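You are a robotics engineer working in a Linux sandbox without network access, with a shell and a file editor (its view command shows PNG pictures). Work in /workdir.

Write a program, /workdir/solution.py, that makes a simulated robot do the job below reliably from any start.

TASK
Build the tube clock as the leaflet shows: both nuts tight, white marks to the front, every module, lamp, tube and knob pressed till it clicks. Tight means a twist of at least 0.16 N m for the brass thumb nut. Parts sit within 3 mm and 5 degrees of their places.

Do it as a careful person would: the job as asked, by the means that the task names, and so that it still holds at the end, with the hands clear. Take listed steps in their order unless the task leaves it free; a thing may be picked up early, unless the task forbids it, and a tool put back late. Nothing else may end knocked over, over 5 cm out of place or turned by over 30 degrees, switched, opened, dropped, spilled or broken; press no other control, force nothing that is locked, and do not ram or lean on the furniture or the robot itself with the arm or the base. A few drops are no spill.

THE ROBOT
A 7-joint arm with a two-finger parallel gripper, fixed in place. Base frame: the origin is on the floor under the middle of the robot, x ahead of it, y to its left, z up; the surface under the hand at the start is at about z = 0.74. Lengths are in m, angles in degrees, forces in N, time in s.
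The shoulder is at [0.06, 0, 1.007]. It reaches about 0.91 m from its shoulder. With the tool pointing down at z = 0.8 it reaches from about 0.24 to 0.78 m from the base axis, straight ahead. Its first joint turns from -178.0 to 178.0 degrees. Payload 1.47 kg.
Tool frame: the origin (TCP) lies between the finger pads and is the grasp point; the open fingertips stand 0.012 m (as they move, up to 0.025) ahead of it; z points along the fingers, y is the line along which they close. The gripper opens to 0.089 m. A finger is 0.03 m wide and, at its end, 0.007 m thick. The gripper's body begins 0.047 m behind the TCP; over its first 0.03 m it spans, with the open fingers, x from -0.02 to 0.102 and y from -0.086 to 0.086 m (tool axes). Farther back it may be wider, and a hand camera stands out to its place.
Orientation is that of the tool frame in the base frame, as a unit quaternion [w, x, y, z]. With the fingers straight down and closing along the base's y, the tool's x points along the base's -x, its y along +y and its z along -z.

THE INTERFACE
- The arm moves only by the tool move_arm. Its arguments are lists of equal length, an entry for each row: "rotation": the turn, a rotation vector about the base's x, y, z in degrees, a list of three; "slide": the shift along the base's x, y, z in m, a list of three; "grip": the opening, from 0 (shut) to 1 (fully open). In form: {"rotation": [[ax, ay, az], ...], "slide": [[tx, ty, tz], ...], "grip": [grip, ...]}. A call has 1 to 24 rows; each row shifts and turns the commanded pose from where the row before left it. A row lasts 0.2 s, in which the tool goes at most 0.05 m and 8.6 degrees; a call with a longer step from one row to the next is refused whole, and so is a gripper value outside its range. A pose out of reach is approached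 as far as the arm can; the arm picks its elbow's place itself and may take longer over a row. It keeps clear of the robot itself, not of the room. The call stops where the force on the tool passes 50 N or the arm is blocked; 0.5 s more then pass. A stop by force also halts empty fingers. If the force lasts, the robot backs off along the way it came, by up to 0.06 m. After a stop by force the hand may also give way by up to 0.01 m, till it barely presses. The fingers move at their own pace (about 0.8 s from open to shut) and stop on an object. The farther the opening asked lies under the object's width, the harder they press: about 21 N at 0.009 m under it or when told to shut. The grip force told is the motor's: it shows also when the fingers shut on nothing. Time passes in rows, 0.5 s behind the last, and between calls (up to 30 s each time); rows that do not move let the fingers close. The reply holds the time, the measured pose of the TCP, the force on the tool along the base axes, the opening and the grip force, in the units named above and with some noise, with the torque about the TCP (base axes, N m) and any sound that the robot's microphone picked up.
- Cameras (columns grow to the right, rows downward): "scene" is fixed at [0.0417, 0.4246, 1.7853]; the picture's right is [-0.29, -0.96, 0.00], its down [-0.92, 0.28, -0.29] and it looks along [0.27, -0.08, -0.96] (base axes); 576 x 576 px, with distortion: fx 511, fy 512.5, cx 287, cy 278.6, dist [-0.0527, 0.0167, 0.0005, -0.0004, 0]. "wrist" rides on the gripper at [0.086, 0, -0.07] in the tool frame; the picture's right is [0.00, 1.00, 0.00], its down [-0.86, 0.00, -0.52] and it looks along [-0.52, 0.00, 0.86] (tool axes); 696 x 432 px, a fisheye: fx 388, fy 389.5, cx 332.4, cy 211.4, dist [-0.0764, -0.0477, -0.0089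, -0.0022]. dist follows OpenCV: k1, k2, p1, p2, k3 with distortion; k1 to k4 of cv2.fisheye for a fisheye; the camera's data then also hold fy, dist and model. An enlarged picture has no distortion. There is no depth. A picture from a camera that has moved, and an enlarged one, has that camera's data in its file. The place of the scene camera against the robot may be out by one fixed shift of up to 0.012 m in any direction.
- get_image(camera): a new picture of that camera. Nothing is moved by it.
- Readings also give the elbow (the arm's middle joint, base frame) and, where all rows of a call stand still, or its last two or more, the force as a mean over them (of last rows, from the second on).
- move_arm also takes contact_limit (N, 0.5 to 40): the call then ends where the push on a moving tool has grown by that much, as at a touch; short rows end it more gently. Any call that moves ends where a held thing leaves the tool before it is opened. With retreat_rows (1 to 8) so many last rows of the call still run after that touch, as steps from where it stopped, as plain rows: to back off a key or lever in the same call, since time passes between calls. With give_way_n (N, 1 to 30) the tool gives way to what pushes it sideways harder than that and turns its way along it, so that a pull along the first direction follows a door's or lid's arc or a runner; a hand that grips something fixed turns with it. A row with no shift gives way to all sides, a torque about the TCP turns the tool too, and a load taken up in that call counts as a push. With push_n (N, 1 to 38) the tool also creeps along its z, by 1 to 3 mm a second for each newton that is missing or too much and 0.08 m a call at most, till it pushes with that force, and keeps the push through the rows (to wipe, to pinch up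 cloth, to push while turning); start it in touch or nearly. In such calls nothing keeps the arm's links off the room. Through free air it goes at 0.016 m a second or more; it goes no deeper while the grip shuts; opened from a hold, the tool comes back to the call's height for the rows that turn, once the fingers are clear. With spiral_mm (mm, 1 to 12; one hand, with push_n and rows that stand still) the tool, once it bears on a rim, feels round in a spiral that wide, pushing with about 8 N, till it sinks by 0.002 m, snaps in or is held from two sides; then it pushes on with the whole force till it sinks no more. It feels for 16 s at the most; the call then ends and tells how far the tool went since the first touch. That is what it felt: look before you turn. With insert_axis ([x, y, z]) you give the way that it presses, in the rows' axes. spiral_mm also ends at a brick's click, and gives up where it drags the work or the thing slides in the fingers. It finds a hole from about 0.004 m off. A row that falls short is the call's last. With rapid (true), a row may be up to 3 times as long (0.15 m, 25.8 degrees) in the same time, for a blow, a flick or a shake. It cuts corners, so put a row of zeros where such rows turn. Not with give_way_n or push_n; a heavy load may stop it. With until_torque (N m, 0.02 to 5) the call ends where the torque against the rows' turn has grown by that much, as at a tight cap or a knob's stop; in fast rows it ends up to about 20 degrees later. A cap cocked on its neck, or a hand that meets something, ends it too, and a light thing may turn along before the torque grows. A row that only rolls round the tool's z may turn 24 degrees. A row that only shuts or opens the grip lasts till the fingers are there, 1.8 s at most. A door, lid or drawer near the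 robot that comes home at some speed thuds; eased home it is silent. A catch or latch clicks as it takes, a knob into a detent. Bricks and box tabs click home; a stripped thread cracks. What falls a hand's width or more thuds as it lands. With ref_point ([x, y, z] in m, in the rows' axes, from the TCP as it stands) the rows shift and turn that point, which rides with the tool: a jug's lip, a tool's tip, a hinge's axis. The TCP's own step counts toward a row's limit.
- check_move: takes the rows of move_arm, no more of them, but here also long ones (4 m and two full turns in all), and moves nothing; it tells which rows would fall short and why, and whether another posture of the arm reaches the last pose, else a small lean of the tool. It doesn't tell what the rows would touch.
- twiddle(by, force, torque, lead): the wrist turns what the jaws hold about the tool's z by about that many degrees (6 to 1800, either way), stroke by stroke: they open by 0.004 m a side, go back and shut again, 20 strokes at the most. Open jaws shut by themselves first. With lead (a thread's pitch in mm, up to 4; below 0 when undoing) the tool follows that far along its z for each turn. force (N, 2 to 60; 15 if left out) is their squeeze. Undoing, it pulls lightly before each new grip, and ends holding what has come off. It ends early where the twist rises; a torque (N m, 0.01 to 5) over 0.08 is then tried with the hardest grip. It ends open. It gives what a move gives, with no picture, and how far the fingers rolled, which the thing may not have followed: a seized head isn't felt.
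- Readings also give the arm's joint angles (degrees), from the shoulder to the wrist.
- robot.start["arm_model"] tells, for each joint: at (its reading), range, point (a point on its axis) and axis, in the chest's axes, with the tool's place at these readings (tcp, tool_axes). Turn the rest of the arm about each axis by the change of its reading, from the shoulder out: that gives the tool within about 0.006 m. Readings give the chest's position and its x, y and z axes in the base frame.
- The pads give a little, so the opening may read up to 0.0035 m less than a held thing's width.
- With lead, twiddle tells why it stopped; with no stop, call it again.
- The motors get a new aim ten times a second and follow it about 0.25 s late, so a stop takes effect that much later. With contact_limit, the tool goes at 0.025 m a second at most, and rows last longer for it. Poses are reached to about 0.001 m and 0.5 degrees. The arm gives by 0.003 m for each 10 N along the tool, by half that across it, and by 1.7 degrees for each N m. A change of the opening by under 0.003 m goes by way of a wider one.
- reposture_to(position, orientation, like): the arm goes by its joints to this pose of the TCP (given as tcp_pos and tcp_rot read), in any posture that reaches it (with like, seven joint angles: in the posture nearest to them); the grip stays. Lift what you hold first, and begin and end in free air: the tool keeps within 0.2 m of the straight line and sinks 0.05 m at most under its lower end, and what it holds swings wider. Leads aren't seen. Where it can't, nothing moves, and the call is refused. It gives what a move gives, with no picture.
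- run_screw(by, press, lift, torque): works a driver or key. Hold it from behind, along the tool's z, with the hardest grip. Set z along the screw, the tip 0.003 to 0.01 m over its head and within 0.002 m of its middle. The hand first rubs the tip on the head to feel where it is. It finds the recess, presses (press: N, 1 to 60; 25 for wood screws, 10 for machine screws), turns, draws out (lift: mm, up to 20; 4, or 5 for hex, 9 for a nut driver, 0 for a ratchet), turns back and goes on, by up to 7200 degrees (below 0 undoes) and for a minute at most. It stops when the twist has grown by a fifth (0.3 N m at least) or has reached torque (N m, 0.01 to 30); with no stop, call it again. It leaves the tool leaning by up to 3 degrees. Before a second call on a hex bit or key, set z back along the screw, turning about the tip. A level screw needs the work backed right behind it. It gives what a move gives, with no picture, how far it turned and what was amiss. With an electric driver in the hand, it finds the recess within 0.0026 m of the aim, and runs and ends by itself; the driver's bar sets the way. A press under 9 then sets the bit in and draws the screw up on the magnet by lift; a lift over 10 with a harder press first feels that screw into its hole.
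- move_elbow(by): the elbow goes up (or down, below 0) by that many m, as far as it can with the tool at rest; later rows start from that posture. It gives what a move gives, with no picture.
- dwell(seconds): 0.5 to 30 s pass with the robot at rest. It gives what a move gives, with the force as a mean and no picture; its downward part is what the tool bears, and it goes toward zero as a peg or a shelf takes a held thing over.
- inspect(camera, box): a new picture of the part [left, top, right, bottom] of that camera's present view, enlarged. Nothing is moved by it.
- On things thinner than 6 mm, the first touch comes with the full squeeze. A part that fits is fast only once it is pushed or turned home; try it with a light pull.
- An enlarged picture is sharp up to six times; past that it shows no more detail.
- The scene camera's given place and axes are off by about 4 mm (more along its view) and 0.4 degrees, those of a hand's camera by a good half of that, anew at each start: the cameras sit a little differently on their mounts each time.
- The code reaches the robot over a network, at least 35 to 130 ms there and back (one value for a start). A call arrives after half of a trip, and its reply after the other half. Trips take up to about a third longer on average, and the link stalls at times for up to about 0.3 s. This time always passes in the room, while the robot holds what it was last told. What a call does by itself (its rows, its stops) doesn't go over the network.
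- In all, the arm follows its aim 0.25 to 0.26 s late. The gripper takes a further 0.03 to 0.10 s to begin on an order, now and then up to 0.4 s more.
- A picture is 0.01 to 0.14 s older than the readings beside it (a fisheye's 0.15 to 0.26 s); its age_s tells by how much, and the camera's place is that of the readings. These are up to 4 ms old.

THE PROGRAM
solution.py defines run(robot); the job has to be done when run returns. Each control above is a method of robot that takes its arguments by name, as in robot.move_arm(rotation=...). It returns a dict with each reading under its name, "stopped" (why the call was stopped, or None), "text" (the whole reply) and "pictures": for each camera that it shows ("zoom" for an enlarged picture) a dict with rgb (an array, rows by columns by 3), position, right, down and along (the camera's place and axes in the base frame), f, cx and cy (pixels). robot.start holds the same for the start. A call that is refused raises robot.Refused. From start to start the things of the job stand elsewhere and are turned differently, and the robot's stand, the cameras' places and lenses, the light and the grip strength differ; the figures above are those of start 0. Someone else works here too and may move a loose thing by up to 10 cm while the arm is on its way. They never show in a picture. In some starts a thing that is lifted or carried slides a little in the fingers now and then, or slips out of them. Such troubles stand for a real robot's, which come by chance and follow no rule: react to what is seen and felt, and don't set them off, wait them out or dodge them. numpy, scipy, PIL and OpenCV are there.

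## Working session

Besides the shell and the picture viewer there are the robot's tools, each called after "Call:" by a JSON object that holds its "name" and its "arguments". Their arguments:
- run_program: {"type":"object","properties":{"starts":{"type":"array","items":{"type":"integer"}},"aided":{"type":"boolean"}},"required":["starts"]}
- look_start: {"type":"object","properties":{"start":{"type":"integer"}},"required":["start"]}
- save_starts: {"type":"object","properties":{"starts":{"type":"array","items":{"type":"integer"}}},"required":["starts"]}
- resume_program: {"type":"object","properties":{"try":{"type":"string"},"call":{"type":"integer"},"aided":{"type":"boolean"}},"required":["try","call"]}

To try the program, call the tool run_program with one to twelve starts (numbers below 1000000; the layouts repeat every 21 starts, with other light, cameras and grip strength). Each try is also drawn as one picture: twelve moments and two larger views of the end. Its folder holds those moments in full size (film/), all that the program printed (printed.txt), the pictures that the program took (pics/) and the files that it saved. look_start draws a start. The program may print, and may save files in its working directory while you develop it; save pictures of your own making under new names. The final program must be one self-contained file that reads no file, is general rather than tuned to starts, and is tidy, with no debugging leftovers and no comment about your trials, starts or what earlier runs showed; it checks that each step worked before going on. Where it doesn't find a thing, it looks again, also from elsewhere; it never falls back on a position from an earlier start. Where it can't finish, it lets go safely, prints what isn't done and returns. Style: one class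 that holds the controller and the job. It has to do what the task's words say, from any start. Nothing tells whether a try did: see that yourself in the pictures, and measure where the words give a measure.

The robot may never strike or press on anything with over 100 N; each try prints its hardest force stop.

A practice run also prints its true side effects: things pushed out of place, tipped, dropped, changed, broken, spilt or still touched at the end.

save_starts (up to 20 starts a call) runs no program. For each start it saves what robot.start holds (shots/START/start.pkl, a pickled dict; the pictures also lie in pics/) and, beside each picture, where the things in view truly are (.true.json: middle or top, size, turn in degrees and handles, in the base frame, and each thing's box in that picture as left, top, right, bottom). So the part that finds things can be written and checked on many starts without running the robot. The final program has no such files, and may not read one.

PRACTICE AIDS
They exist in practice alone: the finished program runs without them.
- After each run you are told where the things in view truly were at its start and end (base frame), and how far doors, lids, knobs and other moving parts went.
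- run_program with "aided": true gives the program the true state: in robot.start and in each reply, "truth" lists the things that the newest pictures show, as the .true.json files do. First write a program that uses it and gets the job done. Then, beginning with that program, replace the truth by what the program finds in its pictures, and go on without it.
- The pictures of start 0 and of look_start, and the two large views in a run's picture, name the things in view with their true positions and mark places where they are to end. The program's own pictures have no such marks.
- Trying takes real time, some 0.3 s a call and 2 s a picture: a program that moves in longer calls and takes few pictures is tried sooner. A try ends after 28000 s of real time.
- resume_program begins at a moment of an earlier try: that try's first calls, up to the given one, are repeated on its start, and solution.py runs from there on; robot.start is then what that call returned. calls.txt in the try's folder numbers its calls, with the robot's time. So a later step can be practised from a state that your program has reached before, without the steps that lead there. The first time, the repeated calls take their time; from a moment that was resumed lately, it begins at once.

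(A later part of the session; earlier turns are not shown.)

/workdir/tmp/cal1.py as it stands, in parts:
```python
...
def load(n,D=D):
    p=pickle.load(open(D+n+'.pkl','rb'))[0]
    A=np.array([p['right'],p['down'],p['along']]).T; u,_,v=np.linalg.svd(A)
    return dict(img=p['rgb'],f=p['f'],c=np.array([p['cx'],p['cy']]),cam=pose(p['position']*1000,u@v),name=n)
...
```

```bash
cd /workdir && cat src/p4b_kit.py src/p5_plan.py src/dev_tail.py
```

```text
# ---------------------------------------------------------------------------
# Finding the kit.
# ---------------------------------------------------------------------------
MAT_HEIGHT = 752.0


def camera_of(picture):
    axes = Rotation.from_matrix(np.array([picture["right"], picture["down"], picture["along"]]).T).as_matrix()
    return pose(1000 * np.array(picture["position"]), axes)


def lens_of(picture):
    matrix = [[picture["f"], 0, picture["cx"]], [0, picture["fy"], picture["cy"]], [0, 0, 1]]
    return np.zeros(3), np.zeros(3), np.array(matrix, float), np.array(picture["dist"], float)


def find_mat(picture):
    """The kit's frame, by the blue mat with the table's wood around it in a scene picture."""
    step, half = 8, 64
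    grid = level(np.mgrid[-600:1200:step, -1200:1200:step].reshape(2, -1).T, MAT_HEIGHT)
    ahead = apply(inv(camera_of(picture)), grid)
    pixels = cv2.projectPoints(ahead, *lens_of(picture))[0].reshape(1800 // step, -1, 2)
    tints = tints_of(sample(cv2.GaussianBlur(picture["rgb"], (0, 0), 1), pixels, cv2.BORDER_CONSTANT), 0.3)
    seen = (ahead[:, 2] > length(ahead[:, :2])).reshape(pixels.shape[:2])
    around = np.dstack([*np.mgrid[-half:half + 1, -half:half + 1] * step, np.zeros((2 * half + 1,) * 2)])
    finds = []
    for cast in (-0.5, -0.3, -0.1, 0.1):
        mat, wood = (seen * likeness((tints - (cast, 0.25, 0.3)) * (0.9, 0.6, 1), colour) for colour in ("mat", "wood"))
        for yaw in range(0, 180, 2):
            beyond = np.max(np.abs(apply(turn(Z, -yaw), around)[..., :2]) - np.ptp(MAT, axis=0) / 2, axis=-1)
            merit = sum(cv2.filter2D(np.float32(votes), -1, np.float32(zone / zone.sum()), borderType=cv2.BORDER_CONSTANT)
                        for votes, zone in ((mat - 0.5 * wood, beyond < 0), (0.4 * wood, (beyond > 0) & (beyond < 40))))
            middle = grid[np.argmax(merit)]
            finds.append((merit.max(), pose(middle) @ turn(Z, yaw + 180 * (middle @ turn(Z, yaw)[:3, 1] < 0))))
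    return max(finds, key=lambda find: find[0])[1] @ shift(*-MAT.mean(0))


def find_board(view):
    """Where the white sockets and the coloured headers show, as a correction of the kit's frame."""
    steps = np.mgrid[-45:46:1.5, -45:46:1.5, -4:4.1:1].reshape(3, -1)
    poses = pose(level(steps[:2].T, 0)) @ turn(Z, steps[2])
    merit = 0
    for colour in ("white", "red", "blue", "yellow"):
        rims = np.vstack([apply(pose(body.middle), (body.corners - body.middle) * (0.9, 0.85, 1))
                          for body in BOARD.solids if body.colour == colour])
        rims = rims[rims[:, 2] > 30]
        rims = np.vstack([rims, (rims + np.roll(rims, 1, axis=0)) / 2]) if colour != "white" else rims
        like = cv2.GaussianBlur(likeness(view.tints, colour), (0, 0), 1.2)
        merit = merit + sample(like, on_map(view, rims, poses), cv2.BORDER_CONSTANT).mean(1)
    return poses[np.argmax(merit)]


def mat_colour(view):
    """The light that the mat sends back: it is the bluest of the large things around the clock."""
    points = level(np.mgrid[-250:250:6, -140:160:6].reshape(2, -1).T, 0)
    points = points[in_sight(view, points, [(FIXTURES, np.eye(4))])]
    light = light_of(sample(view.image, project(view, points)))
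    light = light[np.argsort((light[:, 0] + 0.02) / (light[:, 2] + 0.001))]
    return np.median(light[len(light) // 10:len(light) // 2], axis=0)


def corrected(view, kit, eye):
    """A view's camera in the kit's frame, given how far the hand camera is off on its mount."""
    return inv(kit) @ view.mount @ eye @ inv(view.mount) @ view.told


def calibrate(views, kit, eye):
    """The kit's frame and the hand camera's correction with which the board fits all views at once."""
    def place(x):
        frame, error = kit @ nudge([*x[:3], 0, 0, x[3]]), eye @ nudge(x[4:])
        for view in views:
            view.camera = corrected(view, frame, error)
        return frame, error

    def residual(x):
        place(x)
        return np.concatenate([misses(view, match, np.eye(4)) for view, match in zip(views, matches)])

    x = np.zeros(10)
    for span in (4, 4, 3, 3, 2, 1.5, 0.8, 0.5):
        place(x)
        matches = [edge_matches(view, BOARD, np.eye(4), span) for view in views]
        x = solve(residual, np.concatenate([match.weight for match in matches]), x, np.full(10, 0.1), 0.6 * span)
    return place(x)


# ---------------------------------------------------------------------------
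# Reach and grasps.
# ---------------------------------------------------------------------------
def posture(tools, shoulder):
    """For tool poses (z up), with the elbow high: the first and last joints' angles, and if the arm is at ease."""
    def corner(a, b, across):
        return np.degrees(np.arccos(np.clip((a ** 2 + b ** 2 - across ** 2) / (2 * a * b), -1, 1)))

    def around(axis, a, b):
        return np.degrees(np.arctan2(np.sum(np.cross(a, b) * axis, axis=-1), np.sum(a * b, axis=-1)))

    upper_arm, forearm, bend, offset, hand = 297.7, 351.1, 12.75, 76.0, 246.8
    ahead = tools[..., :3, 2]
    flange = tools[..., :3, 3] - hand * ahead - shoulder
    outward = unit(flange * (1, 1, 0))
    for _ in range(5):
        wrist = flange - offset * outward
        span, radial = length(wrist), unit(wrist * (1, 1, 0))
        slope = np.radians(angle_between(wrist, Z) + corner(span, forearm, upper_arm) + bend)[..., None]
        along = radial * np.sin(slope) + Z * np.cos(slope)
        outward = unit(along - ahead * np.sum(along * ahead, axis=-1, keepdims=True))
    roll, pitch = around(along, np.cross(Z, radial), np.cross(along, ahead)), angle_between(along, ahead)
    last = around(ahead, outward, tools[..., :3, 0])
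    at_ease = ((span > 230) & (span < 632) & (length(wrist[..., :2]) > 150) & (np.abs(roll) < 115)
               & (pitch > 14) & (pitch < 140) & (np.abs(last) < 160))
    return Record(first=heading(wrist), last=last, at_ease=at_ease)


def lean_of(tools):
    return angle_between(tools[..., :3, 2], -Z)


@functools.cache
def grasps_of(kind, index):
    """The tool poses, in a part's frame, that hold it by one of its pinches, and how poor each hold is."""
    part = PARTS[kind]
    grip = part.grips[index]
    reach, span = finger_reach(grip.width), length(grip.ends[1] - grip.ends[0])
    endwise = abs(grip.closing[2]) > 0.9
    side = unit(np.cross(grip.closing, -X if endwise else -Z))
    facing = pose(axes=np.array([side, grip.closing, np.cross(side, grip.closing)]).T)
    facings = facing @ turn(Y, np.arange(-180, 180, 7.5))
    anchors = np.linspace(*grip.ends, 5) if span > 8 else grip.ends.mean(0, keepdims=True)
    pads = [(-across, 0, depth - reach) for across in (0, -6, 6, -12, 12) for depth in (1, 2.2, 3.5, 5, 7, 9.5)]
    grasps = (pose(anchors)[:, None, None] @ facings[:, None] @ pose(pads)).reshape(-1, 4, 4)
    lines = apply(inv(grasps), dots(*grip.ends, span / 20)[None] + np.array([grip.across, -grip.across])[:, None, None])
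    x, depth = lines[..., 0], reach - lines[..., 2]
    touch = np.clip(np.min([15.5 - np.abs(x), depth, 39 - depth], axis=0) / 3.5, 0, 1)
    hold = np.minimum(touch.mean(2).min(0) * span / min(span, 24), 1)
    off_centre = np.abs(np.sum(x * touch, axis=(0, 2))) / (touch.sum(axis=(0, 2)) + 1e-6)
    cost = 3 * (1 - hold) + 0.04 * off_centre + 0.004 * depth.max(axis=(0, 2)) + 0.5 * (index > 0)
    points = apply(inv(grasps), part.probes[:, :3])
    clear = ~np.any([inside(body, points.reshape(-1, 3), 4).reshape(len(grasps), -1).any(1) for body in PALM.solids], axis=0)
    keep = (hold > 0.22) & clear
    spins = turn(Z, np.arange(0, 360, 15))[:, None] if part.is_round and not endwise else None
    grasps = grasps[keep] @ turn(Z, [0, 180])[:, None] if spins is None else spins @ grasps[keep]
    return grasps.reshape(-1, 4, 4), np.tile(cost[keep], len(grasps))


def strain_of(tools, shoulder, most_lean):
    """How awkward tool poses are for taking or leaving a part; infinite where they won't do."""
    lean, strain = lean_of(tools), np.full(tools.shape[:-2], np.inf)
    fair = (lean <= most_lean) & (np.abs(tools[..., 2, 1]) < 0.3)
    low, high = posture(tools[fair], shoulder), posture(moved(tools[fair], 110 * Z), shoulder)
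    strain[fair] = np.where(low.at_ease & high.at_ease, lean[fair] / 40 + (lean[fair] / 50) ** 2
                            + 2 * np.abs(tools[fair][:, 2, 1]) + 0.25 * (low.last / 150) ** 2, np.inf)
    return strain


def way_out(tool):
    """The direction nearest to upward in which the open fingers slide off a part."""
    return unit(Z - tool[..., :3, 1] * tool[..., 2:3, 1])


def crowding_of(tools, relief, width, gap):
    """How close the hand comes to the relief, opening from a width by a gap on each side; infinite if it touches."""
    points = hand_points(round(width), min(round(width + 2 * gap), WIDEST))
    room = headroom(relief, points[points[:, 2] > finger_reach(width + 2 * gap) - 3], tools)
    for rise in (0, 25):
        free = room > 0.8
        room[free] = np.minimum(room[free], headroom(relief, points, moved(tools[free], rise * way_out(tools[free]))))
    return np.where(room > 0.8, 0.4 * np.maximum(3 - room, 0), np.inf)


def best_move(kind, T, targets, costs, relief, shoulder, most_lean, held=None):
    """The best grasp for taking a part from the pose T to any of the targets, or None; held fixes the grasp."""
    part, best = PARTS[kind], Record(cost=np.inf)
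    for index, grip in enumerate(part.grips):
        if held and grip is not held.grip:
            continue
        grasps, own = (held.grasp[None], np.zeros(1)) if held else grasps_of(kind, index)
        if kind == "nut" and most_lean < 5 and not held:
            own = np.where(length(grasps[:, :2, 3]) < 0.5, own, np.inf)
        own = own + (0 if held else strain_of(T @ grasps, shoulder, 56))
        grasps, own = grasps[np.isfinite(own)], own[np.isfinite(own)]
        for gap, extra in ((6.5, 0), (3.5, 0.5)):
            if not len(grasps) or own.min() + extra >= best.cost:
                break
            taking = own + extra + (0 if held else crowding_of(T @ grasps, relief, grip.width, gap))
            chosen = np.argsort(taking)[:min(np.isfinite(taking).sum(), 6000)]
            lean = angle_between(-targets[:, None, 2, :3], grasps[chosen, :3, 2])
            least = np.where(lean <= most_lean, taking[chosen] + costs[:, None] + lean / 40 + (lean / 50) ** 2, np.inf)
            order = np.argsort(least, axis=None)[:np.isfinite(least).sum()]
            for start in range(0, min(len(order), 150000), 1000):
                t, g = np.unravel_index(order[start:start + 1000], least.shape)
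                if least[t[0], g[0]] >= best.cost:
                    break
                tools = targets[t] @ grasps[chosen[g]]
                cost = taking[chosen[g]] + costs[t] + strain_of(tools, shoulder, most_lean)
                hopeful = cost < best.cost
                cost[hopeful] += crowding_of(tools[hopeful], relief, grip.width, gap)
                k = np.argmin(cost)
                if cost[k] < best.cost:
                    best = Record(cost=cost[k], grip=grip, gap=gap, grasp=grasps[chosen[g[k]]], target=targets[t[k]])
    return best if np.isfinite(best.cost) else None


def free_spots(relief, shoulder, radius):
    """A few places on the mat with that much room around them, in easy reach; the roomiest first."""
    cells = np.dstack(np.mgrid[:RELIEF_SIZE[0], :RELIEF_SIZE[1]]) + RELIEF_CORNER
    room = cv2.distanceTransform(np.uint8(relief == 0), cv2.DIST_L2, 5)
    open_air = cv2.distanceTransform(np.uint8(relief < 30), cv2.DIST_L2, 5)
    merit = np.minimum(room, radius + 25) + np.minimum(open_air, 100) / 3 - np.abs(length(cells - shoulder[:2]) - 470) / 12
    merit[room < min(radius + 4, 0.9 * room.max())] = -np.inf
    spots = []
    while len(spots) < 3 and np.isfinite(merit.max()):
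        spots.append(np.r_[cells[np.unravel_index(np.argmax(merit), merit.shape)], 0.0])
        merit[length(cells - spots[-1][:2]) < 90] = -np.inf
    return spots


def viewpoint(point, distance, side, tilt, relief, shoulder):
    """The tool pose nearest to the wished one that is in reach and in free air, and from which the point shows."""
    turned, tilted, farther, rolled = np.array(list(itertools.product(
        (0, 15, -15, 30, -30, 50, -50, 75, -75, 110, -110, 150, -150), (0, -8, 8, -18, 18), (1, 1.25, 1.6), (0, 30, -30, 65, -65)))).T
    cameras = pose(point) @ turn(Z, side + turned) @ turn(Y, tilt + tilted) @ pose(np.outer(distance * farther, Z))
    tools = cameras @ turn(Z, rolled - 90) @ DOWN @ turn(X, -5) @ inv(MOUNT)
    rays = point + unit(cameras[:, None, :3, 3] - point) * np.arange(20, 180, 4)[:, None]
    cost = (np.abs(turned) / 20 + np.abs(tilted) / 8 + 5 * farther + np.abs(rolled) / 40
            + 4 * np.any(rays[..., 2] < height_under(relief, rays), axis=1))
    order = [k for k in np.argsort(cost) if posture(tools[k], shoulder).at_ease]
    room = widened(relief, 12)
    for k in order:
        if headroom(room, hand_points(round(WIDEST), round(WIDEST)), tools[k]) > 22:
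            return tools[k]
    return None


def line(start, goal, step, roll=0.0):
    """Poses from just after the start to the goal, a row apart. The tool rolls by about the given angle."""
    lean, way = swing(start[:3, 2], goal[:3, 2]), (goal - start)[:3, 3]
    roll += wrap(turn_of(inv(lean @ start) @ goal)[2] - roll)
    shares = np.linspace(0, 1, int(max(length(way) / step, (length(turn_of(lean)) + abs(roll)) / 8.2)) + 2)[1:]
    return pose(start[:3, 3] + np.outer(shares, way), (turn(turn_of(lean), shares) @ start @ turn(Z, roll * shares))[:, :3, :3])


def route(start, goal, last_joint, shoulder):
    """Poses from the start to the goal along which the arm stays at ease and its last joint within range."""
    def leg(a, b, last):
        here, there = posture(a, shoulder), posture(b, shoulder)
        return line(a, b, 45, there.last - (last + wrap(here.last - last)) - wrap(there.first - here.first))

    path = leg(start, goal, last_joint)
    if not posture(path, shoulder).at_ease[2:-2].all():
        middle = (start + goal)[:3, 3] / 2 - shoulder
        middle[:2] *= np.clip(length(middle[:2]), 380, 580) / length(middle[:2])
        last = np.clip((last_joint + posture(goal, shoulder).last) / 2, -140, 140)
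        via = pose(shoulder + middle) @ turn(Z, heading(middle) - last) @ DOWN
        path = [*leg(start, via, last_joint), *leg(via, goal, last)]
    return np.array([start, *path])


# ===== DEV =====
import pickle, time, os, traceback
np.set_printoptions(precision=1, suppress=True, linewidth=200)
Base = ClockBuilder
def pf(kind, T): return '%s %s tilt %.0f yaw %.0f' % (kind, middle_of(PARTS[kind], T), tilt_of(T), heading(T[:3, 0]))
class ClockBuilder(Base):
    def __init__(self, robot):
        self.ncall = 0; self.nview = 0; self.logf = open('log.txt', 'a'); self.t0 = time.time()
        if 'arm_model' in robot.start: super().__init__(robot)
        else:
            vars(self).update(pickle.load(open('/workdir/tmp/resume.pk', 'rb'))); self.robot, self.reply = robot, robot.start
            for t in self.things: pass
    def log(self, *a): print('%4d %5.0f' % (self.ncall, self.reply['clock']), *a, file=self.logf, flush=True)
    def checkpoint(self):
        d = {k: v for k, v in vars(self).items() if k not in ('robot', 'logf', 'reply', 't0')}
        pickle.dump(d, open('state_%d.pk' % self.ncall, 'wb'))
    def call(self, control, **kw):
        self.ncall += 1
        try: return super().call(control, **kw)
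        finally:
            r = self.reply; T = self.tool(); opt = {k: v for k, v in kw.items() if k not in ('rotation', 'slide', 'grip', 'insert_axis')}
            extra = {k[:30]: str(v)[:90] for k, v in r.items() if k not in ('stopped', 'text', 'clock', 'tcp_pos', 'tcp_rot', 'wrist_force', 'ft_torque', 'width', 'grip_force', 'joint angles', 'elbow', 'chest position', 'chest axes', 'pictures', 'truth', 'mean force') and not k.startswith('joints allow') and not k.startswith('stopped in')}
            self.log('   .', control[:6], len(kw.get('slide', [])), opt or '', T[:3, 3], 'lean %.0f' % lean_of(T), 'F', np.array(r['wrist_force']) @ self.kit[:3, :3], 'Mz %.2f' % r['ft_torque'][2], 'w %.1f' % self.width(), 'q', np.round(r['joint angles']).astype(int), (r['stopped'] or '')[:75], extra or '',
                     ('part %s' % self.carried()[:3, 3]) if self.held else '')
    def look(self, point, size, without=None):
        self.ncall += 1; real = self.robot.inspect; got = {}
        class R:
            def inspect(_, **k): got['r'] = real(**k); return got['r']
        keep, self.robot = self.robot, R()
        try: v = super().look(point, size, without)
        finally: self.robot = keep
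        v.name = self.ncall; self.truth = got['r'].get('truth', [])
        pickle.dump(dict(f=v.f, centre=v.centre, distance=v.distance, told=v.told, mount=v.mount, camera=v.camera, width=self.width(), tool=v.hand[0][1], mat=self.mat, kit=self.kit, eye=self.eye, point=point,
                         things=[(t.kind, t.T, t is without) for t in self.things], held=self.held and (self.held.kind, self.carried()), truth=self.truth), open('view_%d.pk' % self.ncall, 'wb'))
        near = sorted(self.truth, key=lambda t: length(apply(inv(self.kit), 1000 * np.array(t['centre'])) - point))[:1] if size < 380 and size != 300 else []
        self.log('  look', np.array(point), size.__round__(), *['TRUE %s %s tilt %s' % (t['name'], apply(inv(self.kit), 1000 * np.array(t['centre'])), t['tilt']) for t in near])
        return v
    def locate_clock(self):
        super().locate_clock(); self.log('KIT', self.kit[:3, 3], '%.2f' % heading(self.kit[:3, 0]), 'eye', self.eye[:3, 3], turn_of(self.eye) * 10, 'mat', self.mat * 100); self.checkpoint()
    def add(self, find, views):
        self.log(' ADD', pf(find.kind, find.T), 'sup %.2f mark %.2f' % (find.support, find.mark)); super().add(find, views)
    def examine(self, thing):
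        self.log(' EXAMINE', pf(thing.kind, thing.T)); v = super().examine(thing)
        self.log(' SEEN' if v else ' NOT SEEN', pf(thing.kind, thing.T), 'sup %.2f mark %.2f views %d' % (getattr(thing, 'support', 0), getattr(thing, 'mark', 0), len(v or []))); return v
    def plan(self, thing, *a):
        t = time.process_time(); m = super().plan(thing, *a)
        if m: G = thing.T @ m.grasp; H = m.target @ m.grasp
        self.log(' PLAN %.1fs' % (time.process_time() - t), *(['cost %.2f w %.0f gap %.1f' % (m.cost, m.grip.width, m.gap), 'tip', apply(m.grasp, finger_reach(m.grip.width) * Z), 'lean %.0f -> %.0f cam %.0f -> %.0f' % (lean_of(G), lean_of(H), heading(G[:3, 0]), heading(H[:3, 0])), 'to', pf(thing.kind, m.target)] if m else ['none'])); return m
    def pick(self, thing, *a):
        super().pick(thing, *a); self.log(' PICKED', pf(thing.kind, thing.T))
    def check_hold(self):
        super().check_hold(); T, fits, sup, pads = SLID_LOG[-1]
        self.log(' HOLD', pf(self.held.kind, T), 'sup', np.array(sup) * 100, *[np.r_[(inv(pads) @ F @ inv(T) @ pads)[[0, 2], 3], turn_of(inv(pads) @ F @ inv(T) @ pads)[1]] for F in fits], '=>', pf(self.held.kind, self.carried()))
    def attempt(self, thing, seat=None):
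        self.checkpoint(); self.log('ATTEMPT', thing.kind, None if seat is None else seat[:3, 3], 'real %.0f' % (time.time() - self.t0)); ok = super().attempt(thing, seat); self.log('RESULT', ok); return ok
    def recover(self):
        self.log('RECOVER', traceback.format_exc().strip().split('\n')[-1]); super().recover()
    def build(self):
        if self.bare is None:
            if self.mat is None: self.locate_clock()
            self.survey()
        self.tidy()
        for kind, seats in SEATS.items():
            for seat in seats:
                if not any(t.done and t.kind == kind and length((t.T - seat)[:3, 3]) < 3 for t in self.things): self.install(kind, seat)
        self.checkpoint()
```

```bash
cd /workdir && sed -n 1,260p src/p6_job.py
```

```text
# ---------------------------------------------------------------------------
# The controller and the job. Poses are in the kit's frame unless noted.
# ---------------------------------------------------------------------------
SURE = 0.42
MOST_LEAN = {"nut": 1, "fascia": 8, "knob": 16, "red module": 35, "blue module": 35, "yellow module": 35}


class Trouble(Exception):
    """A step didn't work out."""


class ClockBuilder:
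    def __init__(self, robot):
        self.robot, self.reply = robot, robot.start
        self.rng = np.random.default_rng(0)
        self.wrist = robot.start["pictures"]["wrist"]
        self.kit, self.eye, self.mat = np.eye(4), np.eye(4), None
        self.aim, self.opening = self.tool(), WIDEST
        self.held, self.clicked = None, False
        self.things, self.bare = [], None
        self.clutter = np.maximum(clutter_of(FLOOR > TABLE), 50)

    # ----- The arm -----------------------------------------------------------

    def tool(self):
        w, x, y, z = self.reply["tcp_rot"]
        return inv(self.kit) @ pose(1000 * np.array(self.reply["tcp_pos"]), Rotation.from_quat([x, y, z, w]).as_matrix())

    def width(self):
        return 1000 * self.reply["width"]

    def shoulder(self):
        return apply(inv(self.kit), 1000 * np.array(self.reply["chest position"]) + 60 * X)

    def inward(self, point):
        return heading(self.shoulder() - point)

    def shift_frame(self, kit):
        self.aim, self.kit = inv(kit) @ self.kit @ self.aim, kit

    def call(self, control, **arguments):
        """Runs a control, keeps track of the commanded pose, and notices a click or the loss of a part."""
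        self.reply = getattr(self.robot, control)(**arguments)
        self.clicked |= "snap" in str(self.reply.get("heard"))
        tool = self.tool()
        miss = np.r_[tool[:3, 3] - self.aim[:3, 3], turn_of(tool @ inv(self.aim))]
        share = 1 if self.reply["stopped"] or "push_n" in arguments or length(miss) > 2.5 else 0.3
        self.aim = pose(self.aim[:3, 3] + share * miss[:3], (turn(miss[3:], share) @ self.aim)[:3, :3])
        if self.held and abs(self.width() + 1 - self.held.grip.width) > 4:
            raise Trouble(f"the {self.held.kind} has slipped")
        return not self.reply["stopped"]

    def follow(self, path, **options):
        """Moves the tool through the poses; tells whether it got through without a stop."""
        for start in range(0, len(path), 24):
            poses = self.kit @ np.array([self.aim, *path[start:start + 24]])
            self.aim = inv(self.kit) @ poses[-1]
            if not self.call("move_arm", rotation=turn_of(poses[1:] @ inv(poses[:-1])).tolist(),
                             slide=(np.diff(poses[:, :3, 3], axis=0) / 1000).tolist(),
                             grip=[self.opening / WIDEST] * (len(poses) - 1), **options):
                return False
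        return True

    def move(self, goal, step=25, rest=0, **options):
        return self.follow([*line(self.aim, goal, step), *[goal] * rest], **options)

    def grip(self, opening):
        self.opening = min(opening, WIDEST)
        self.follow([self.aim])

    def travel(self, goal):
        """Takes the tool to a pose: up, across in free air, and down."""
        points = hand_points(round(min(self.opening, self.width())), round(max(self.opening, self.width())))
        if self.held:
            points = np.vstack([points, apply(inv(self.held.grasp), PARTS[self.held.kind].skin[::5, :3])])
        relief = widened(self.relief(), 12)
        for attempt in range(3):
            if abs(self.reply["joint angles"][2]) > 20:
                self.call("move_elbow", by=0.3)
            path = route(self.aim, goal, self.reply["joint angles"][6], self.shoulder())
            cruise = np.max(path[:, 2, 3] - headroom(relief, points, path)) + 22
            path[:, 2, 3] = np.maximum(path[:, 2, 3], cruise)
            up, down = line(self.aim, path[0], 35), line(path[-1], goal, 25)
            if self.follow([*up, *path, *down, goal, goal]) and length((self.tool() - goal)[:3, 3]) < 4:
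                return
        raise Trouble("the arm didn't get to its place")

    # ----- Looking -----------------------------------------------------------

    def relief(self, without=None):
        """Everything that the hand has to keep clear of."""
        return np.maximum(self.ground(without), self.clutter)

    def ground(self, without=None):
        """Everything that a part may rest on."""
        ground = BARE_KIT
        for form, T in self.known(without):
            ground = with_solids(ground, form.solids, T)
        return ground

    def known(self, without=None):
        return [(PARTS[thing.kind], thing.T) for thing in self.things if thing is not without]

    def others(self, without=None):
        return [(FIXTURES, np.eye(4)), *self.known(without)]

    def look(self, point, size, without=None):
        """An enlarged picture of the place around a point, size mm wide, from where the hand is."""
        tool, frame = self.tool(), np.array(self.wrist["rgb"].shape[1::-1])
        ahead = apply(inv(tool @ MOUNT), point)
        half = np.clip(self.wrist["f"] * size / length(ahead) / 2, 36, frame[1] / 2 - 1)
        pixel = np.clip(cv2.fisheye.projectPoints(ahead[None, None], *lens_of(self.wrist))[0].ravel(), half, frame - half)
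        box = [int(pixel[k] + side * int(half)) for side in (-1, 1) for k in (0, 1)]
        picture = self.robot.inspect(camera="wrist", box=box)["pictures"]["zoom"]
        view = Record(image=cv2.GaussianBlur(np.float32(picture["rgb"]), (0, 0), 1), f=picture["f"],
                      centre=np.array([picture["cx"], picture["cy"]]), distance=length(ahead), told=camera_of(picture),
                      mount=self.kit @ tool @ MOUNT, hand=[(fingers(round(self.width()), round(self.width())), tool)])
        view.camera = corrected(view, self.kit, self.eye)
        self.mat = mat_colour(view) if self.mat is None else self.mat
        draw_maps(view, self.mat)
        cover(view, self.known(without))
        return view

    def view(self, point, size, distance, side, tilt, without=None):
        """Looks at a point from as near as can be to the wished distance, side and tilt from the vertical."""
        self.opening = WIDEST
        self.travel(viewpoint(np.asarray(point, float), distance, side, tilt, self.relief(without), self.shoulder()))
        return self.look(point, size, without)

    def locate_clock(self):
        """Finds the mat from afar, then the board from close by, which also calibrates the hand camera."""
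        picture = self.robot.start["pictures"]["scene"]
        for attempt in range(3):
            self.shift_frame(find_mat(picture))
            middle, self.mat = np.array([0, 25, 30.0]), None
            views = [self.view(middle, 360, 380, self.inward(middle) + 30 - 40 * attempt, 30)]
            self.shift_frame(self.kit @ find_board(views[0]))
            for x, distance, side, tilt in ((-60, 190, 70, 46), (60, 200, 150, 22), (-60, 270, -140, 30),
                                            (60, 190, -75, 46), (0, 200, -35, 22)):
                views.append(self.view(middle + x * X, 160, distance, self.inward(middle) + side, tilt))
            kit, eye = calibrate(views, self.kit, np.eye(4))
            if edge_support(views, BOARD, np.eye(4)) > 0.5:
                self.shift_frame(kit)
                self.eye = eye
                return
            self.travel(moved(self.aim, (150 - 300 * attempt, -100, 150)))
            picture = self.robot.get_image(camera="scene")["pictures"]["scene"]
        raise Trouble("the clock wasn't found")

    def survey(self, turned=0):
        """Looks over the whole mat and its surroundings, and finds all loose parts anew."""
        spots = [np.array([x, y * flip, 0.0]) + 28 * Y for x, flip in ((-385, 1), (-130, -1), (130, 1), (385, -1))
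                 for y in (-103, 103)]
        views = [self.view(spot, 300, 370, self.inward(spot) + side + turned, 30 - abs(turned) / 4)
                 for side, order in ((-30, spots), (30, spots[::-1])) for spot in order]
        self.things = [thing for thing in self.things if thing.done]
        if self.bare is None:
            self.bare = bare_table(views)
        self.take_stock(views)

    def missing(self, kind):
        return len(SEATS[kind]) - sum(thing.kind == kind for thing in self.things)

    def is_vacant(self, kind, T):
        middle = middle_of(PARTS[kind], T)
        return all(length(middle_of(PARTS[thing.kind], thing.T) - middle) > 11 + 9 * (thing.kind == kind)
                   for thing in self.things if "fascia" not in (kind, thing.kind) or kind == thing.kind)

    def add(self, find, views):
        self.things.append(find)
        for view in views:
            cover(view, self.known())

    def take_stock(self, views):
        """Adds the missing parts that the views show: first those in holders or on the clock, then all others."""
        for view in views:
            cover(view, self.known())
        for kind, part in PARTS.items():
            for T in HOLDERS.get(kind, []) + [moved(seat, 4 * Z) for seat in SEATS[kind] if self.mat is None]:
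                near = showing(views, middle_of(part, T), 0.4 * part.size.max())
                if near and self.missing(kind) and self.is_vacant(kind, T) and colour_merit(near, part, T[None]) > -0.2:
                    find = appraise(near, kind, [T], self.ground(), self.others())
                    if find.support > SURE:
                        self.add(find, views)
        for kind in PARTS:
            while self.missing(kind) and self.seek(views, kind):
                self.clutter = clutter_of(self.bare | (widened(self.ground(), 4) > FLOOR))

    def seek(self, views, kind):
        """Adds one more part of a kind, if the views show one. Doubtful finds get a closer look."""
        part, ground, doubtful = PARTS[kind], self.ground(), []
        room = (widened(widened(np.uint8(self.bare), 45), -49) > 0) | (widened(FLOOR, 24) > TABLE)
        places = itertools.zip_longest(*[likely_places(views, part, colour, ground, room) for colour in part.colours])
        for place in itertools.islice(filter(None, itertools.chain.from_iterable(places)), 8):
            near = showing(views, place.at, 0.4 * part.size.max())
            poses = hunt(near, part, place, ground, self.rng)
            find = appraise(near, kind, poses, ground, self.others()) if len(poses) else None
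            if find and self.is_vacant(kind, find.T):
                if find.support > SURE:
                    self.add(find, views)
                    return True
                doubtful.append(find)
        for find in sorted(doubtful, key=lambda find: -find.support)[:3]:
            if find.support > 0.18 and self.examine(find) and self.is_vacant(kind, find.T):
                self.add(find, views)
                return True
        return False

    def examine(self, thing):
        """Looks at a loose part from close by, and from more sides till it is sure. Gives the views, if it is there."""
        kind, part, views = thing.kind, PARTS[thing.kind], []
        ground, others, find = self.ground(thing), self.others(thing), thing
        for turned in (0, -90, -45, 90, 180):
            middle, upright = middle_of(part, find.T), tilt_of(find.T) < 6
            marked = upright and part.keyed and part.is_round
            side = turned + (heading(-thing.T[:3, 1]) if marked else self.inward(middle) + 45)
            size = part.size.max() + (30 if upright else 60)
            views.append(self.view(middle, size, 220 + size / 4, side, 50 if marked else 35, thing))
            find = appraise(views, kind, [find.T, thing.T][:len(views)], ground, others)
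            if find.support < 0.5 or not upright:
                place = Record(colour=part.colours[-1], at=middle)
                find = appraise(views, kind, [find.T, *hunt(views, part, place, ground, self.rng)], ground, others)
            upright = tilt_of(find.T) < 6
            if find.support > SURE - 0.03 * len(views) and (upright or len(views) > 1):
                if find.mark > 0.4 or not (upright and part.keyed and part.is_round):
                    vars(thing).update(vars(find))
                    return views
            elif len(views) > 2 or (len(views) > 1 and find.support < 0.2):
                break
        return None

    def find_again(self, kind, near):
        """Searches around the place where a part was lost, and then all over."""
        if near is not None:
            self.take_stock([self.view(near * (1, 1, 0), 330, 380, self.inward(near) + side, tilt)
                             for side, tilt in ((-45, 32), (0, 15), (45, 32))])
        for turned in (0, 25, -25):
            if self.missing(kind):
                self.survey(turned)

    # ----- Handling ----------------------------------------------------------

    def plan(self, thing, targets, costs, most_lean):
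        """The best way to take a part to one of the targets, or None."""
        part, spin = PARTS[thing.kind], np.eye(4)
        if part.is_round and 6 < tilt_of(thing.T) < 174:
            spin = turn(Z, heading(thing.T[2, :2]))
        move = best_move(thing.kind, thing.T @ spin, np.array(targets), np.array(costs, float),
                         widened(self.relief(thing), 2), self.shoulder(), most_lean)
        if move:
            move.kind, move.grasp, move.target = thing.kind, spin @ move.grasp, move.target @ inv(spin)
        return move

    def plan_to_seat(self, thing, seat):
        part = PARTS[thing.kind]
        if part.keyed and part.is_round and tilt_of(thing.T) > 6:
            return None
        spins = [0] if part.keyed else range(0, 360, 15 if part.is_round else 180)
```

```bash
cd /workdir && sed -n 260,500p src/p6_job.py; cat tmp/dev.py
```

```text
        spins = [0] if part.keyed else range(0, 360, 15 if part.is_round else 180)
        return self.plan(thing, [seat @ turn(Z, spin) for spin in spins], [0] * len(spins), MOST_LEAN.get(thing.kind, 23))

    def resting_places(self, thing):
        """Where a part could be put down to be taken anew, and how much would be left to do from there."""
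        part, places = PARTS[thing.kind], []
        for holder in HOLDERS.get(thing.kind, []):
            others = [other for other in self.things if other is not thing]
            room = headroom(self.ground(thing), part.skin[part.skin[:, 2] > 9, :3] * (1.2, 1.2, 1), holder) if part.keyed else 1
            if room > 0:
                away = length((holder - thing.T)[:2, 3]) / 1000
                places += [(holder @ turn(Z, spin), away) for spin in range(0, 360, 15 if part.is_round else 180)]
        rests = part.rests[np.unique(np.round(tilt_of(part.rests) / 4), return_index=True)[1]] if part.is_round else part.rests
        for spot in free_spots(self.relief(thing), self.shoulder(), part.size.max() / 2):
            for rest, yaw in itertools.product(rests, range(0, 360, 15)):
                T, tilt = moved(turn(Z, yaw) @ rest, spot), tilt_of(rest)
                awry = abs(abs(wrap(heading(T[:3, 2]) - self.inward(spot))) - 75) / 60 * (10 < tilt < 170)
                if tilt < tilt_of(thing.T) + 35 and not (part.keyed and tilt < 10):
                    places.append((T, 1 + tilt / 20 + 3 * (tilt > 10) + awry + self.rng.random() / 4))
        return places

    def pick(self, thing, views, move):
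        """Takes hold of a part, after a last look from just above it."""
        part = PARTS[thing.kind]
        goal = thing.T @ move.grasp
        tips = apply(goal, finger_reach(move.grip.width) * Z)
        above = max(28, apply(thing.T, part.corners)[:, 2].max() + 10 - tips[2]) * way_out(goal)
        self.opening = min(move.grip.width + 2 * move.gap, WIDEST)
        self.travel(moved(goal, above))
        view, others = self.look(middle_of(part, thing.T), part.size.max() + 30, thing), self.others(thing)
        T = refine([view, *views], thing.kind, thing.T, self.ground(thing), others, (2, 1.2, 0.8, 0.5)).T
        if edge_support([view], part, T, others, 0.7) < 0.25:
            raise Trouble(f"the {thing.kind} is no longer where it was")
        thing.T, goal = T, T @ move.grasp
        self.move(moved(goal, above - 10 * unit(above)))
        self.move(goal, 5, contact_limit=4)
        if length((self.tool() - goal)[:3, 3]) > 3:
            raise Trouble(f"the fingers met something on their way to the {thing.kind}")
        self.grip(0)
        if abs(self.width() + 1 - move.grip.width) > 4:
            raise Trouble(f"the fingers didn't close on the {thing.kind}")
        off = inv(goal) @ self.tool()
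        move.grasp = move.grasp @ nudge([off[0, 3], 0, off[2, 3], 0, turn_of(off)[1], 0])
        self.things = [other for other in self.things if other is not thing]
        self.held = move

    def carried(self):
        return self.tool() @ inv(self.held.grasp)

    def check_hold(self):
        """Sees whether the held part has slid or turned between the pads."""
        part, tool, T = PARTS[self.held.kind], self.tool(), self.carried()
        view = self.look(middle_of(part, T), part.size.max() + 40)
        T = slid(view, part, T, tool @ shift(z=finger_reach(self.held.grip.width) - 6), self.others())
        self.held.grasp = inv(T) @ tool

    def bring(self, target):
        """Takes the held part over its target and lowers it till it touches."""
        part = PARTS[self.held.kind]
        above = 10 - min(0, headroom(widened(self.ground(), 3), part.skin[:, :3], target))
        self.travel(moved(target, above * Z) @ self.held.grasp)
        self.check_hold()
        self.move(moved(target, (above - 4) * Z) @ self.held.grasp, 8)
        self.clicked = False
        self.move(moved(target, -2 * Z) @ self.held.grasp, 4, contact_limit=3)

    def height_over(self, target):
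        return (self.carried() - target)[2, 3]

    def push(self, force, path, **options):
        self.follow(path, push_n=force, insert_axis=[0, 0, -1], **options)

    def insert(self, target, clicks):
        """Brings the held part into its hole or onto its stud, feeling for the way where it doesn't go in."""
        def is_home():
            return self.clicked if clicks else self.height_over(target) < 1.5

        force = 14 if clicks else 5
        for attempt in range(2):
            self.bring(target)
            if not is_home():
                self.push(force, [self.aim] * 9)
            if not is_home():
                self.push(max(force, 8), [self.aim] * 3, spiral_mm=3 + attempt)
            if not is_home():
                axis = pose(target[:3, 3])
                rocking = axis @ turn(Z, 5 * np.sin(np.arange(1, 17) * np.pi / 4) * (self.held.kind != "fascia")) @ inv(axis)
                self.push(force + 5, rocking @ self.aim)
            if is_home():
                return
            self.move(moved(self.aim, (25 - self.height_over(target)) * Z), 6)
        raise Trouble(f"the {self.held.kind} didn't go home")

    def screw_on(self, seat):
        """Starts the held nut on its thread and turns it tight."""
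        seat = seat @ turn(Z, posture(seat @ self.held.grasp, self.shoulder()).last + 130)
        for attempt in range(3):
            self.bring(seat)
            self.push(3, self.aim @ turn(Z, np.arange(1, 12) * 20.0))
            start = self.aim
            if not self.move(moved(start, 5 * Z), 1, contact_limit=4):
                self.move(start)
                break
        else:
            raise Trouble("the nut didn't take on its thread")
        held, self.held = self.held, None
        for attempt in range(8):
            self.call("twiddle", by=1080, force=20, torque=0.25, lead=1.0)
            self.aim, self.opening = self.tool(), self.width()
            if self.reply["stopped"]:
                break
        self.grip(0)
        self.held = held
        tight = not self.follow(self.aim @ turn(Z, np.arange(1, 13) * 1.5), until_torque=0.2)
        if not tight or self.height_over(seat) > 2.5:
            raise Trouble("the nut isn't tight")

    def release(self, target):
        """Lets go of the held part and draws the hand away; the part is noted to be at the target."""
        held, self.held = self.held, None
        thing = Record(kind=held.kind, T=target, done=False)
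        self.things.append(thing)
        self.grip(held.grip.width + 2 * held.gap)
        tips = apply(self.aim, finger_reach(held.grip.width) * Z)
        rise = max(28, apply(target, PARTS[held.kind].corners)[:, 2].max() + 10 - tips[2])
        self.move(moved(self.aim, rise * way_out(self.aim)), 10, rest=2)
        return thing

    def lift(self):
        if not self.move(moved(self.aim, 16 * Z), 4, contact_limit=15):
            raise Trouble(f"the {self.held.kind} is stuck")

    def put_down(self, target):
        if any(length((target - holder)[:3, 3]) < 1 for holder in HOLDERS.get(self.held.kind, [])):
            self.insert(target, False)
        else:
            self.bring(target)
        self.release(target)

    def rearrange(self, thing, views):
        """Stands a part in a holder, or lays it down in the open so that it can be taken better."""
        places = self.resting_places(thing)
        move = self.plan(thing, *zip(*places), 68) if places else None
        if not move:
            raise Trouble(f"the {thing.kind} can't be taken as it lies")
        self.pick(thing, views, move)
        self.lift()
        self.put_down(move.target)

    def recover(self):
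        """Gets the hand empty and free."""
        if self.opening == 0 and self.width() > 3 and self.held:
            held, self.held = self.held, None
            self.move(moved(self.aim, 30 * Z), 6, contact_limit=15)
            spot = free_spots(self.relief(), self.shoulder(), 40)[0]
            self.travel(pose(spot + 130 * Z, self.aim[:3, :3]))
            self.move(pose(spot + 28 * Z, self.aim[:3, :3]), 5, contact_limit=3)
        self.held = None
        self.grip(max(self.opening, self.width() + 8))
        self.move(moved(self.aim, max(0, min(60, 140 - self.aim[2, 3])) * way_out(self.aim)), 10)

    # ----- The job -----------------------------------------------------------

    def loose(self, kind):
        return [thing for thing in self.things if thing.kind == kind and not thing.done]

    def attempt(self, thing, seat=None):
        """One try at bringing a part to its seat, or nearer to that. Tells whether it is seated now."""
        part, near = PARTS[thing.kind], middle_of(PARTS[thing.kind], thing.T)
        try:
            views = self.examine(thing)
            if not views:
                self.things = [other for other in self.things if other is not thing]
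                raise Trouble(f"the {thing.kind} isn't where it was")
            move = None if seat is None else self.plan_to_seat(thing, seat)
            if not move:
                self.rearrange(thing, views)
                return False
            self.pick(thing, views, move)
            self.lift()
            if thing.kind == "nut":
                self.screw_on(move.target)
            else:
                self.insert(move.target, part.clicks)
            self.release(move.target).done = True
            self.confirm(self.things[-1])
            return True
        except Trouble as trouble:
            print(f"Trying again: {trouble}.")
            carrying = self.held is not None
            self.recover()
            if self.missing(thing.kind):
                self.find_again(thing.kind, self.tool()[:3, 3] if carrying else near)
            return False

    def confirm(self, thing):
        part = PARTS[thing.kind]
        view = self.look(middle_of(part, thing.T), part.size.max() + 30, thing)

    def tidy(self):
        """Stands up the tubes and lamps that lie about, the highest first, so that they are out of the way."""
        for attempt in range(10):
            fallen = [thing for thing in self.loose("tube") + self.loose("lamp") if tilt_of(thing.T) > 6]
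            if fallen:
                self.attempt(max(fallen, key=lambda thing: middle_of(PARTS[thing.kind], thing.T)[2] + 15 * attempt * self.rng.random()))

    def install(self, kind, seat):
        for attempt in range(8):
            if not self.loose(kind):
                self.find_again(kind, None)
            if not self.loose(kind):
                raise Trouble(f"no {kind} was found")
            thing = min(self.loose(kind), key=lambda thing: length((thing.T - seat)[:2, 3]) + 100 * attempt * self.rng.random())
            if self.attempt(thing, seat):
                return
        raise Trouble(f"a {kind} couldn't be put in place")

    def build(self):
        self.locate_clock()
        self.survey()
        self.tidy()
        for kind, seats in SEATS.items():
            for seat in seats:
                self.install(kind, seat)

    def run(self):
        try:
            self.build()
        except (Trouble, self.robot.Refused) as trouble:
            print(f"Giving up: {trouble}.")
            self.recover()
        self.move(moved(self.aim, max(0, 180 - self.aim[2, 3]) * Z))
        left = [kind for kind, seats in SEATS.items() if sum(thing.done for thing in self.things if thing.kind == kind) < len(seats)]
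        print("Not done: " + ", ".join(left) + "." if left else "The clock is built.")


def run(robot):
    ClockBuilder(robot).run()
import pickle,sys,glob,time,os
for f in ['p0_math','p1_shape','p2_parts','p2b_hand','p3_fit','p4_find','p4b_kit','p5_plan']: exec(open(f'/workdir/src/{f}.py').read())
np.set_printoptions(precision=2,suppress=True,linewidth=170)
def loadv(path,kit,d):
    p=pickle.load(open(path,'rb'))[0]
    A=np.array([p['right'],p['down'],p['along']]).T; u,_,v=np.linalg.svd(A)
    told=pose(p['position']*1000,u@v)
    return Record(rgb=p['rgb'],image=cv2.GaussianBlur(p['rgb'].astype('f4'),(0,0),1.0),f=p['f'],centre=np.array([p['cx'],p['cy']]),told=told,camera=inv(kit)@told@nudge(d),hand=[],name=os.path.basename(path)[:-4])
def overlay(v,items,size=450,crop=True,g=0.7,flip=True):
    P=np.vstack([edge_samples(v,f,T)[1] for f,T in items]+[np.zeros((0,2))])
    im=(255*(v.rgb[:,:,::-1]/255.)**g).astype('u1')
    if crop and len(P): lo,hi=P.min(0),P.max(0); c=(lo+hi)/2; h=(hi-lo).max()/2*1.15+5
    else: c=np.array([348,348.]); h=348
    s=size/2/h; M=np.array([[s,0,size/2-s*c[0]],[0,s,size/2-s*c[1]]])
    if flip: M=np.array([[-s,0,size/2+s*c[0]],[0,-s,size/2+s*c[1]]])
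    im=cv2.warpAffine(im,M,(size,size),flags=cv2.INTER_CUBIC)
    for p in P@M[:,:2].T+M[:,2]: cv2.circle(im,(int(p[0]*16),int(p[1]*16)),14,(255,0,255),-1,cv2.LINE_AA,4)
    cv2.putText(im,v.name,(4,14),0,.5,(0,255,0),1); return im
def sheet(ims,cols,out='/workdir/tmp/a.png'):
    ims=list(ims)
    while len(ims)%cols: ims.append(ims[0]*0)
    cv2.imwrite(out,np.vstack([np.hstack(ims[i:i+cols]) for i in range(0,len(ims),cols)]))
def sharpness(views,form,T):
    s=[]
    for v in views:
        _,p,n=edge_samples(v,form,T)
        a,b=sample(v.image,p+1.2*n),sample(v.image,p-1.2*n)
        c=np.linalg.norm(a-b,axis=1)/(40+np.maximum(a,b).mean(1)); s.append(np.sqrt(c+0.01))
    return np.concatenate(s).mean()
def tune(build,par,views,T,place,stiff,rounds=(0.6,0.25,0.1),fixed=()):
    par=dict(par)
    for st in rounds:
        if place: T0=T; T=fit(views,build(**par),lambda x:place(T0,x),stiff,spans=(max(2.5*st,.5),0.5))
        for k in par:
            if k in fixed: continue
            sc=[sharpness(views,build(**{**par,k:par[k]+st*j}),T) for j in range(-3,4)]
            par[k]=round(par[k]+st*(np.argmax(sc)-3),2)
    return {k:float(v) for k,v in par.items()},T
def rect(v,O,U,W,lo,hi,s,st=2,g=0.6):
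    x,y=np.meshgrid(np.arange(lo[0],hi[0],1/s),np.arange(hi[1],lo[1],-1/s))
    uv=project(v,np.array(O)+x[...,None]*U+y[...,None]*W).astype('f4')
    im=cv2.remap(v.rgb,uv[...,0],uv[...,1],cv2.INTER_CUBIC)[:,:,::-1]; im=(255*(im/255.)**g).astype('u1'); o=im.copy()
    for a in range(-500,500,st):
        x=int(round((a-lo[0])*s)); y=int(round((hi[1]-a)*s))
        cv2.line(o,(x,0),(x,2000),(0,255,0),1); cv2.line(o,(0,y),(2000,y),(0,255,0),1)
    im=cv2.addWeighted(im,.82,o,.18,0)
    for a in range(-500,500,st*2):
        x=int(round((a-lo[0])*s)); y=int(round((hi[1]-a)*s))
        cv2.putText(im,str(a),(x-8,10),0,.38,(255,0,255),1); cv2.putText(im,str(a),(0,y+3),0,.38,(255,0,255),1)
    return im
def side(v,O,lo,hi,s,**k):
    U=unit(np.cross(Z,v.camera[:3,3]-O)); return rect(v,O,U,Z,lo,hi,s,**k)
def pack(ims,out='/workdir/tmp/a.png'):
    H=max(i.shape[0] for i in ims); cv2.imwrite(out,np.hstack([np.pad(i,((0,H-i.shape[0]),(0,4),(0,0))) for i in ims]))
def runv(D,names):
    kit,d=pickle.load(open(f'/workdir/runs/{D}/cal.pk','rb')); return [loadv(f'/workdir/runs/{D}/{n}.pkl',kit,d) for n in names]
def dress(V,mat,width=88,dist=360):
    for v in V:
        v.tints=tints_of(cv2.resize(v.image,None,fx=1/SHRINK,fy=1/SHRINK,interpolation=cv2.INTER_AREA),mat); v.maps={}; v.distance=dist
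        v.hand=[(fingers(width,width),v.camera@inv(MOUNT))]
    return V
def matref(D):
    v=runv(D,['c0'])[0]; g=np.array([(x,y,0.) for x in range(-200,200,5) for y in (-65,-55,110,125,140)]); return np.median(light_of(sample(v.image,project(v,g[in_sight(v,g)]))),0)
```

```bash
cd /workdir && cat tmp/tab2.py; head -c 1500 tmp/e3.py; ls shots/12 shots/12/pics; python -c "
import json,glob
d=json.load(open(glob.glob('shots/12/pics/*scene.true.json')[0]))
print(type(d)); 
for t in (d if isinstance(d,list) else d['things'])[:40]: print(t)
" | cut -c1-260
```

```text
import json, numpy as np, pickle,sys,os
home={'nut':[(250,3),(310,3)],'tub':[(x,128) for x in (-380,-315,-250,250,315,380)],'lam':[(-375,53),(375,53)],'red':[(-255,218)],'blu':[(-345,218)],'yel':[(255,218)],'spa':[(-250,3),(-310,3)],'kno':[(325,218),(380,218)],'fas':[(0,0)]}
for i in range(int(sys.argv[1]),int(sys.argv[2])):
    if not os.path.exists(f'shots/{i}'): continue
    T={}
    for c in ['scene','wrist']:
        for t in json.load(open(f'shots/{i}/pics/000_{c}.true.json'))['things']:
            T[(t['name'],tuple(t['centre']))]=t
    f=[t for t in json.load(open(f'shots/{i%21}/pics/000_scene.true.json'))['things'] if t['name']=='gold fascia'][0]
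    if i%21==2: f={'yaw':-45,'centre':[0.175,0.344]}
    a=np.radians(f['yaw']); R=np.array([[np.cos(a),np.sin(a)],[-np.sin(a),np.cos(a)]])
    c=np.array(f['centre'][:2])
    s=''
    for t in T.values():
        p=R@(np.array(t['centre'][:2])-c)*1000
        n=t['name'].split()[-1][:3] if 'module' not in t['name'] else t['name'][:3]
        if min(np.hypot(*(p-h)) for h in home[n])<3 and t['tilt']<2: continue
        s+=f"{n}({p[0]:.0f},{p[1]-109:.0f},{t["centre"][2]*1000-752:.0f}|{(t['yaw']-f['yaw']+180)%360-180:.0f},{t['tilt']}) "
    print(i,s)
KITS={0:(245,344),1:(415,-175),2:(175,344),3:(316,344),4:(245,415),5:(316,344),6:(210,309),7:(281,380),8:(281,309),9:(316,344),10:(316,344),11:(210,309),12:(316,274),13:(316,344),14:(245,415),15:(210,380),16:(316,344),17:(316,274),18:(245,344),19:(281,309),20:(175,344)}
def which(robot):
    for i in range(21):
        s=pickle.load(open(f'/workdir/shots/{i}/start.pkl','rb'))
        if np.allclose(s['tcp_pos'],robot.start['tcp_pos'],atol=0.002): return i
def aim(a,P,dist,rel,tilt,off=-8):
    P=np.array(P,float); inward=heading(apply(inv(a.kit),a.pivots[0])-P)
    opts=[(r,t) for r in (0,10,-10,20,-20) for t in (0,5,10,15,20,25)]
    opts.sort(key=lambda o:abs(o[0])+1.5*o[1])
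    T=[a.view_pose(P,dist,inward+rel+r,tilt+t,off) for r,t in opts]
    q,ok=a.joints_for(T); ok&=(abs(q[:,6])<168)&(q[:,3]>35)&(q[:,3]<160)&(q[:,5]>15)
    if not ok.any(): print('no view',P); return False
    hop(a,T[np.argmax(ok)],150); return True
def run(robot):
    a=Arm(robot)
    fa=[t for t in robot.start['truth'] if t['name']=='gold fascia'][0]
    lamp=np.array([t['centre'] for t in robot.start['truth'] if 'module' in t['name']])
    c=np.array(fa['centre'][:2])*1000
    if fa['tilt']>5: c=np.array([175,344.])
    a.kit=pose((*c,752))@turn(Z,-45 if c[1]>0 else -135)@shift(y=109.2)
    pickle.dump((a.kit,robot.start['truth']),open('kit.pk','wb'))
    a.go(moved(a.tool(),(0,0,0)))
    for k,(P,dist,rel,tilt,size) in enumerate([((0,25,30),340,35,35,330),((-60,25,30),160,70,48,150),((60,25,30),18shots/12:
pics
start.pkl

shots/12/pics:
000_scene.json
000_scene.png
000_scene.true.json
000_wrist.json
000_wrist.png
000_wrist.true.json
<class 'dict'>
{'name': 'brass spacer', 'centre': [0.076, 0.515, 0.759], 'size': [0.014, 0.013, 0.014], 'yaw': 102.0, 'tilt': 0, 'foot_top_z': [0.752, 0.766], 'box': [258, 204, 265, 212]}
{'name': 'gold fascia', 'centre': [0.316, 0.274, 0.768], 'size': [0.332, 0.044, 0.004], 'yaw': -45.0, 'tilt': 0, 'foot_top_z': [0.766, 0.77], 'box': [255, 250, 291, 376]}
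{'name': 'brass thumb nut', 'centre': [0.495, 0.099, 0.76], 'size': [0.024, 0.024, 0.016], 'yaw': -45.0, 'tilt': 0, 'foot_top_z': [0.752, 0.768], 'box': [276, 410, 292, 427]}
{'name': 'brass thumb nut', 'centre': [0.537, 0.057, 0.76], 'size': [0.024, 0.024, 0.016], 'yaw': -45.0, 'tilt': 0, 'foot_top_z': [0.752, 0.768], 'box': [279, 444, 296, 463]}
{'name': 'digit tube', 'centre': [0.23, 0.541, 0.793], 'size': [0.026, 0.026, 0.075], 'yaw': -45.0, 'tilt': 0, 'foot_top_z': [0.756, 0.83], 'box': [314, 200, 327, 229]}
{'name': 'digit tube', 'centre': [0.184, 0.587, 0.793], 'size': [0.026, 0.026, 0.075], 'yaw': -10.0, 'tilt': 0, 'foot_top_z': [0.756, 0.83], 'box': [311, 185, 323, 213]}
{'name': 'digit tube', 'centre': [0.138, 0.633, 0.793], 'size': [0.026, 0.026, 0.075], 'yaw': -95.0, 'tilt': 0, 'foot_top_z': [0.756, 0.83], 'box': [307, 171, 319, 199]}
{'name': 'digit tube', 'centre': [0.583, 0.187, 0.793], 'size': [0.026, 0.026, 0.075], 'yaw': -25.0, 'tilt': 0, 'foot_top_z': [0.756, 0.83], 'box': [356, 382, 377, 419]}
{'name': 'digit tube', 'centre': [0.629, 0.142, 0.793], 'size': [0.026, 0.026, 0.075], 'yaw': -115.0, 'tilt': 0, 'foot_top_z': [0.756, 0.83], 'box': [365, 418, 387, 457]}
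{'name': 'digit tube', 'centre': [0.675, 0.096, 0.793], 'size': [0.026, 0.026, 0.075], 'yaw': -45.0, 'tilt': 0, 'foot_top_z': [0.756, 0.83], 'box': [374, 459, 398, 499]}
{'name': 'colon lamp', 'centre': [0.088, 0.576, 0.787], 'size': [0.013, 0.013, 0.062], 'yaw': -45.0, 'tilt': 0, 'foot_top_z': [0.756, 0.817], 'box': [279, 178, 285, 199]}
{'name': 'colon lamp', 'centre': [0.619, 0.046, 0.787], 'size': [0.013, 0.013, 0.062], 'yaw': -45.0, 'tilt': 0, 'foot_top_z': [0.756, 0.817], 'box': [324, 469, 335, 496]}
{'name': 'red power module', 'centre': [0.29, 0.608, 0.768], 'size': [0.044, 0.028, 0.023], 'yaw': -45.0, 'tilt': 0, 'foot_top_z': [0.757, 0.78], 'box': [352, 213, 368, 229]}
{'name': 'blue timer module', 'centre': [0.226, 0.672, 0.766], 'size': [0.044, 0.028, 0.018], 'yaw': 45.0, 'tilt': 0, 'foot_top_z': [0.757, 0.775], 'box': [342, 195, 363, 205]}
{'name': 'yellow receiver module', 'centre': [0.65, 0.248, 0.767], 'size': [0.044, 0.028, 0.021], 'yaw': -45.0, 'tilt': 0, 'foot_top_z': [0.757, 0.777], 'box': [410, 394, 435, 423]}
{'name': 'cream setting knob', 'centre': [0.7, 0.198, 0.761], 'size': [0.022, 0.022, 0.017], 'yaw': -45.0, 'tilt': 0, 'foot_top_z': [0.752, 0.769], 'box': [426, 442, 444, 461]}
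```

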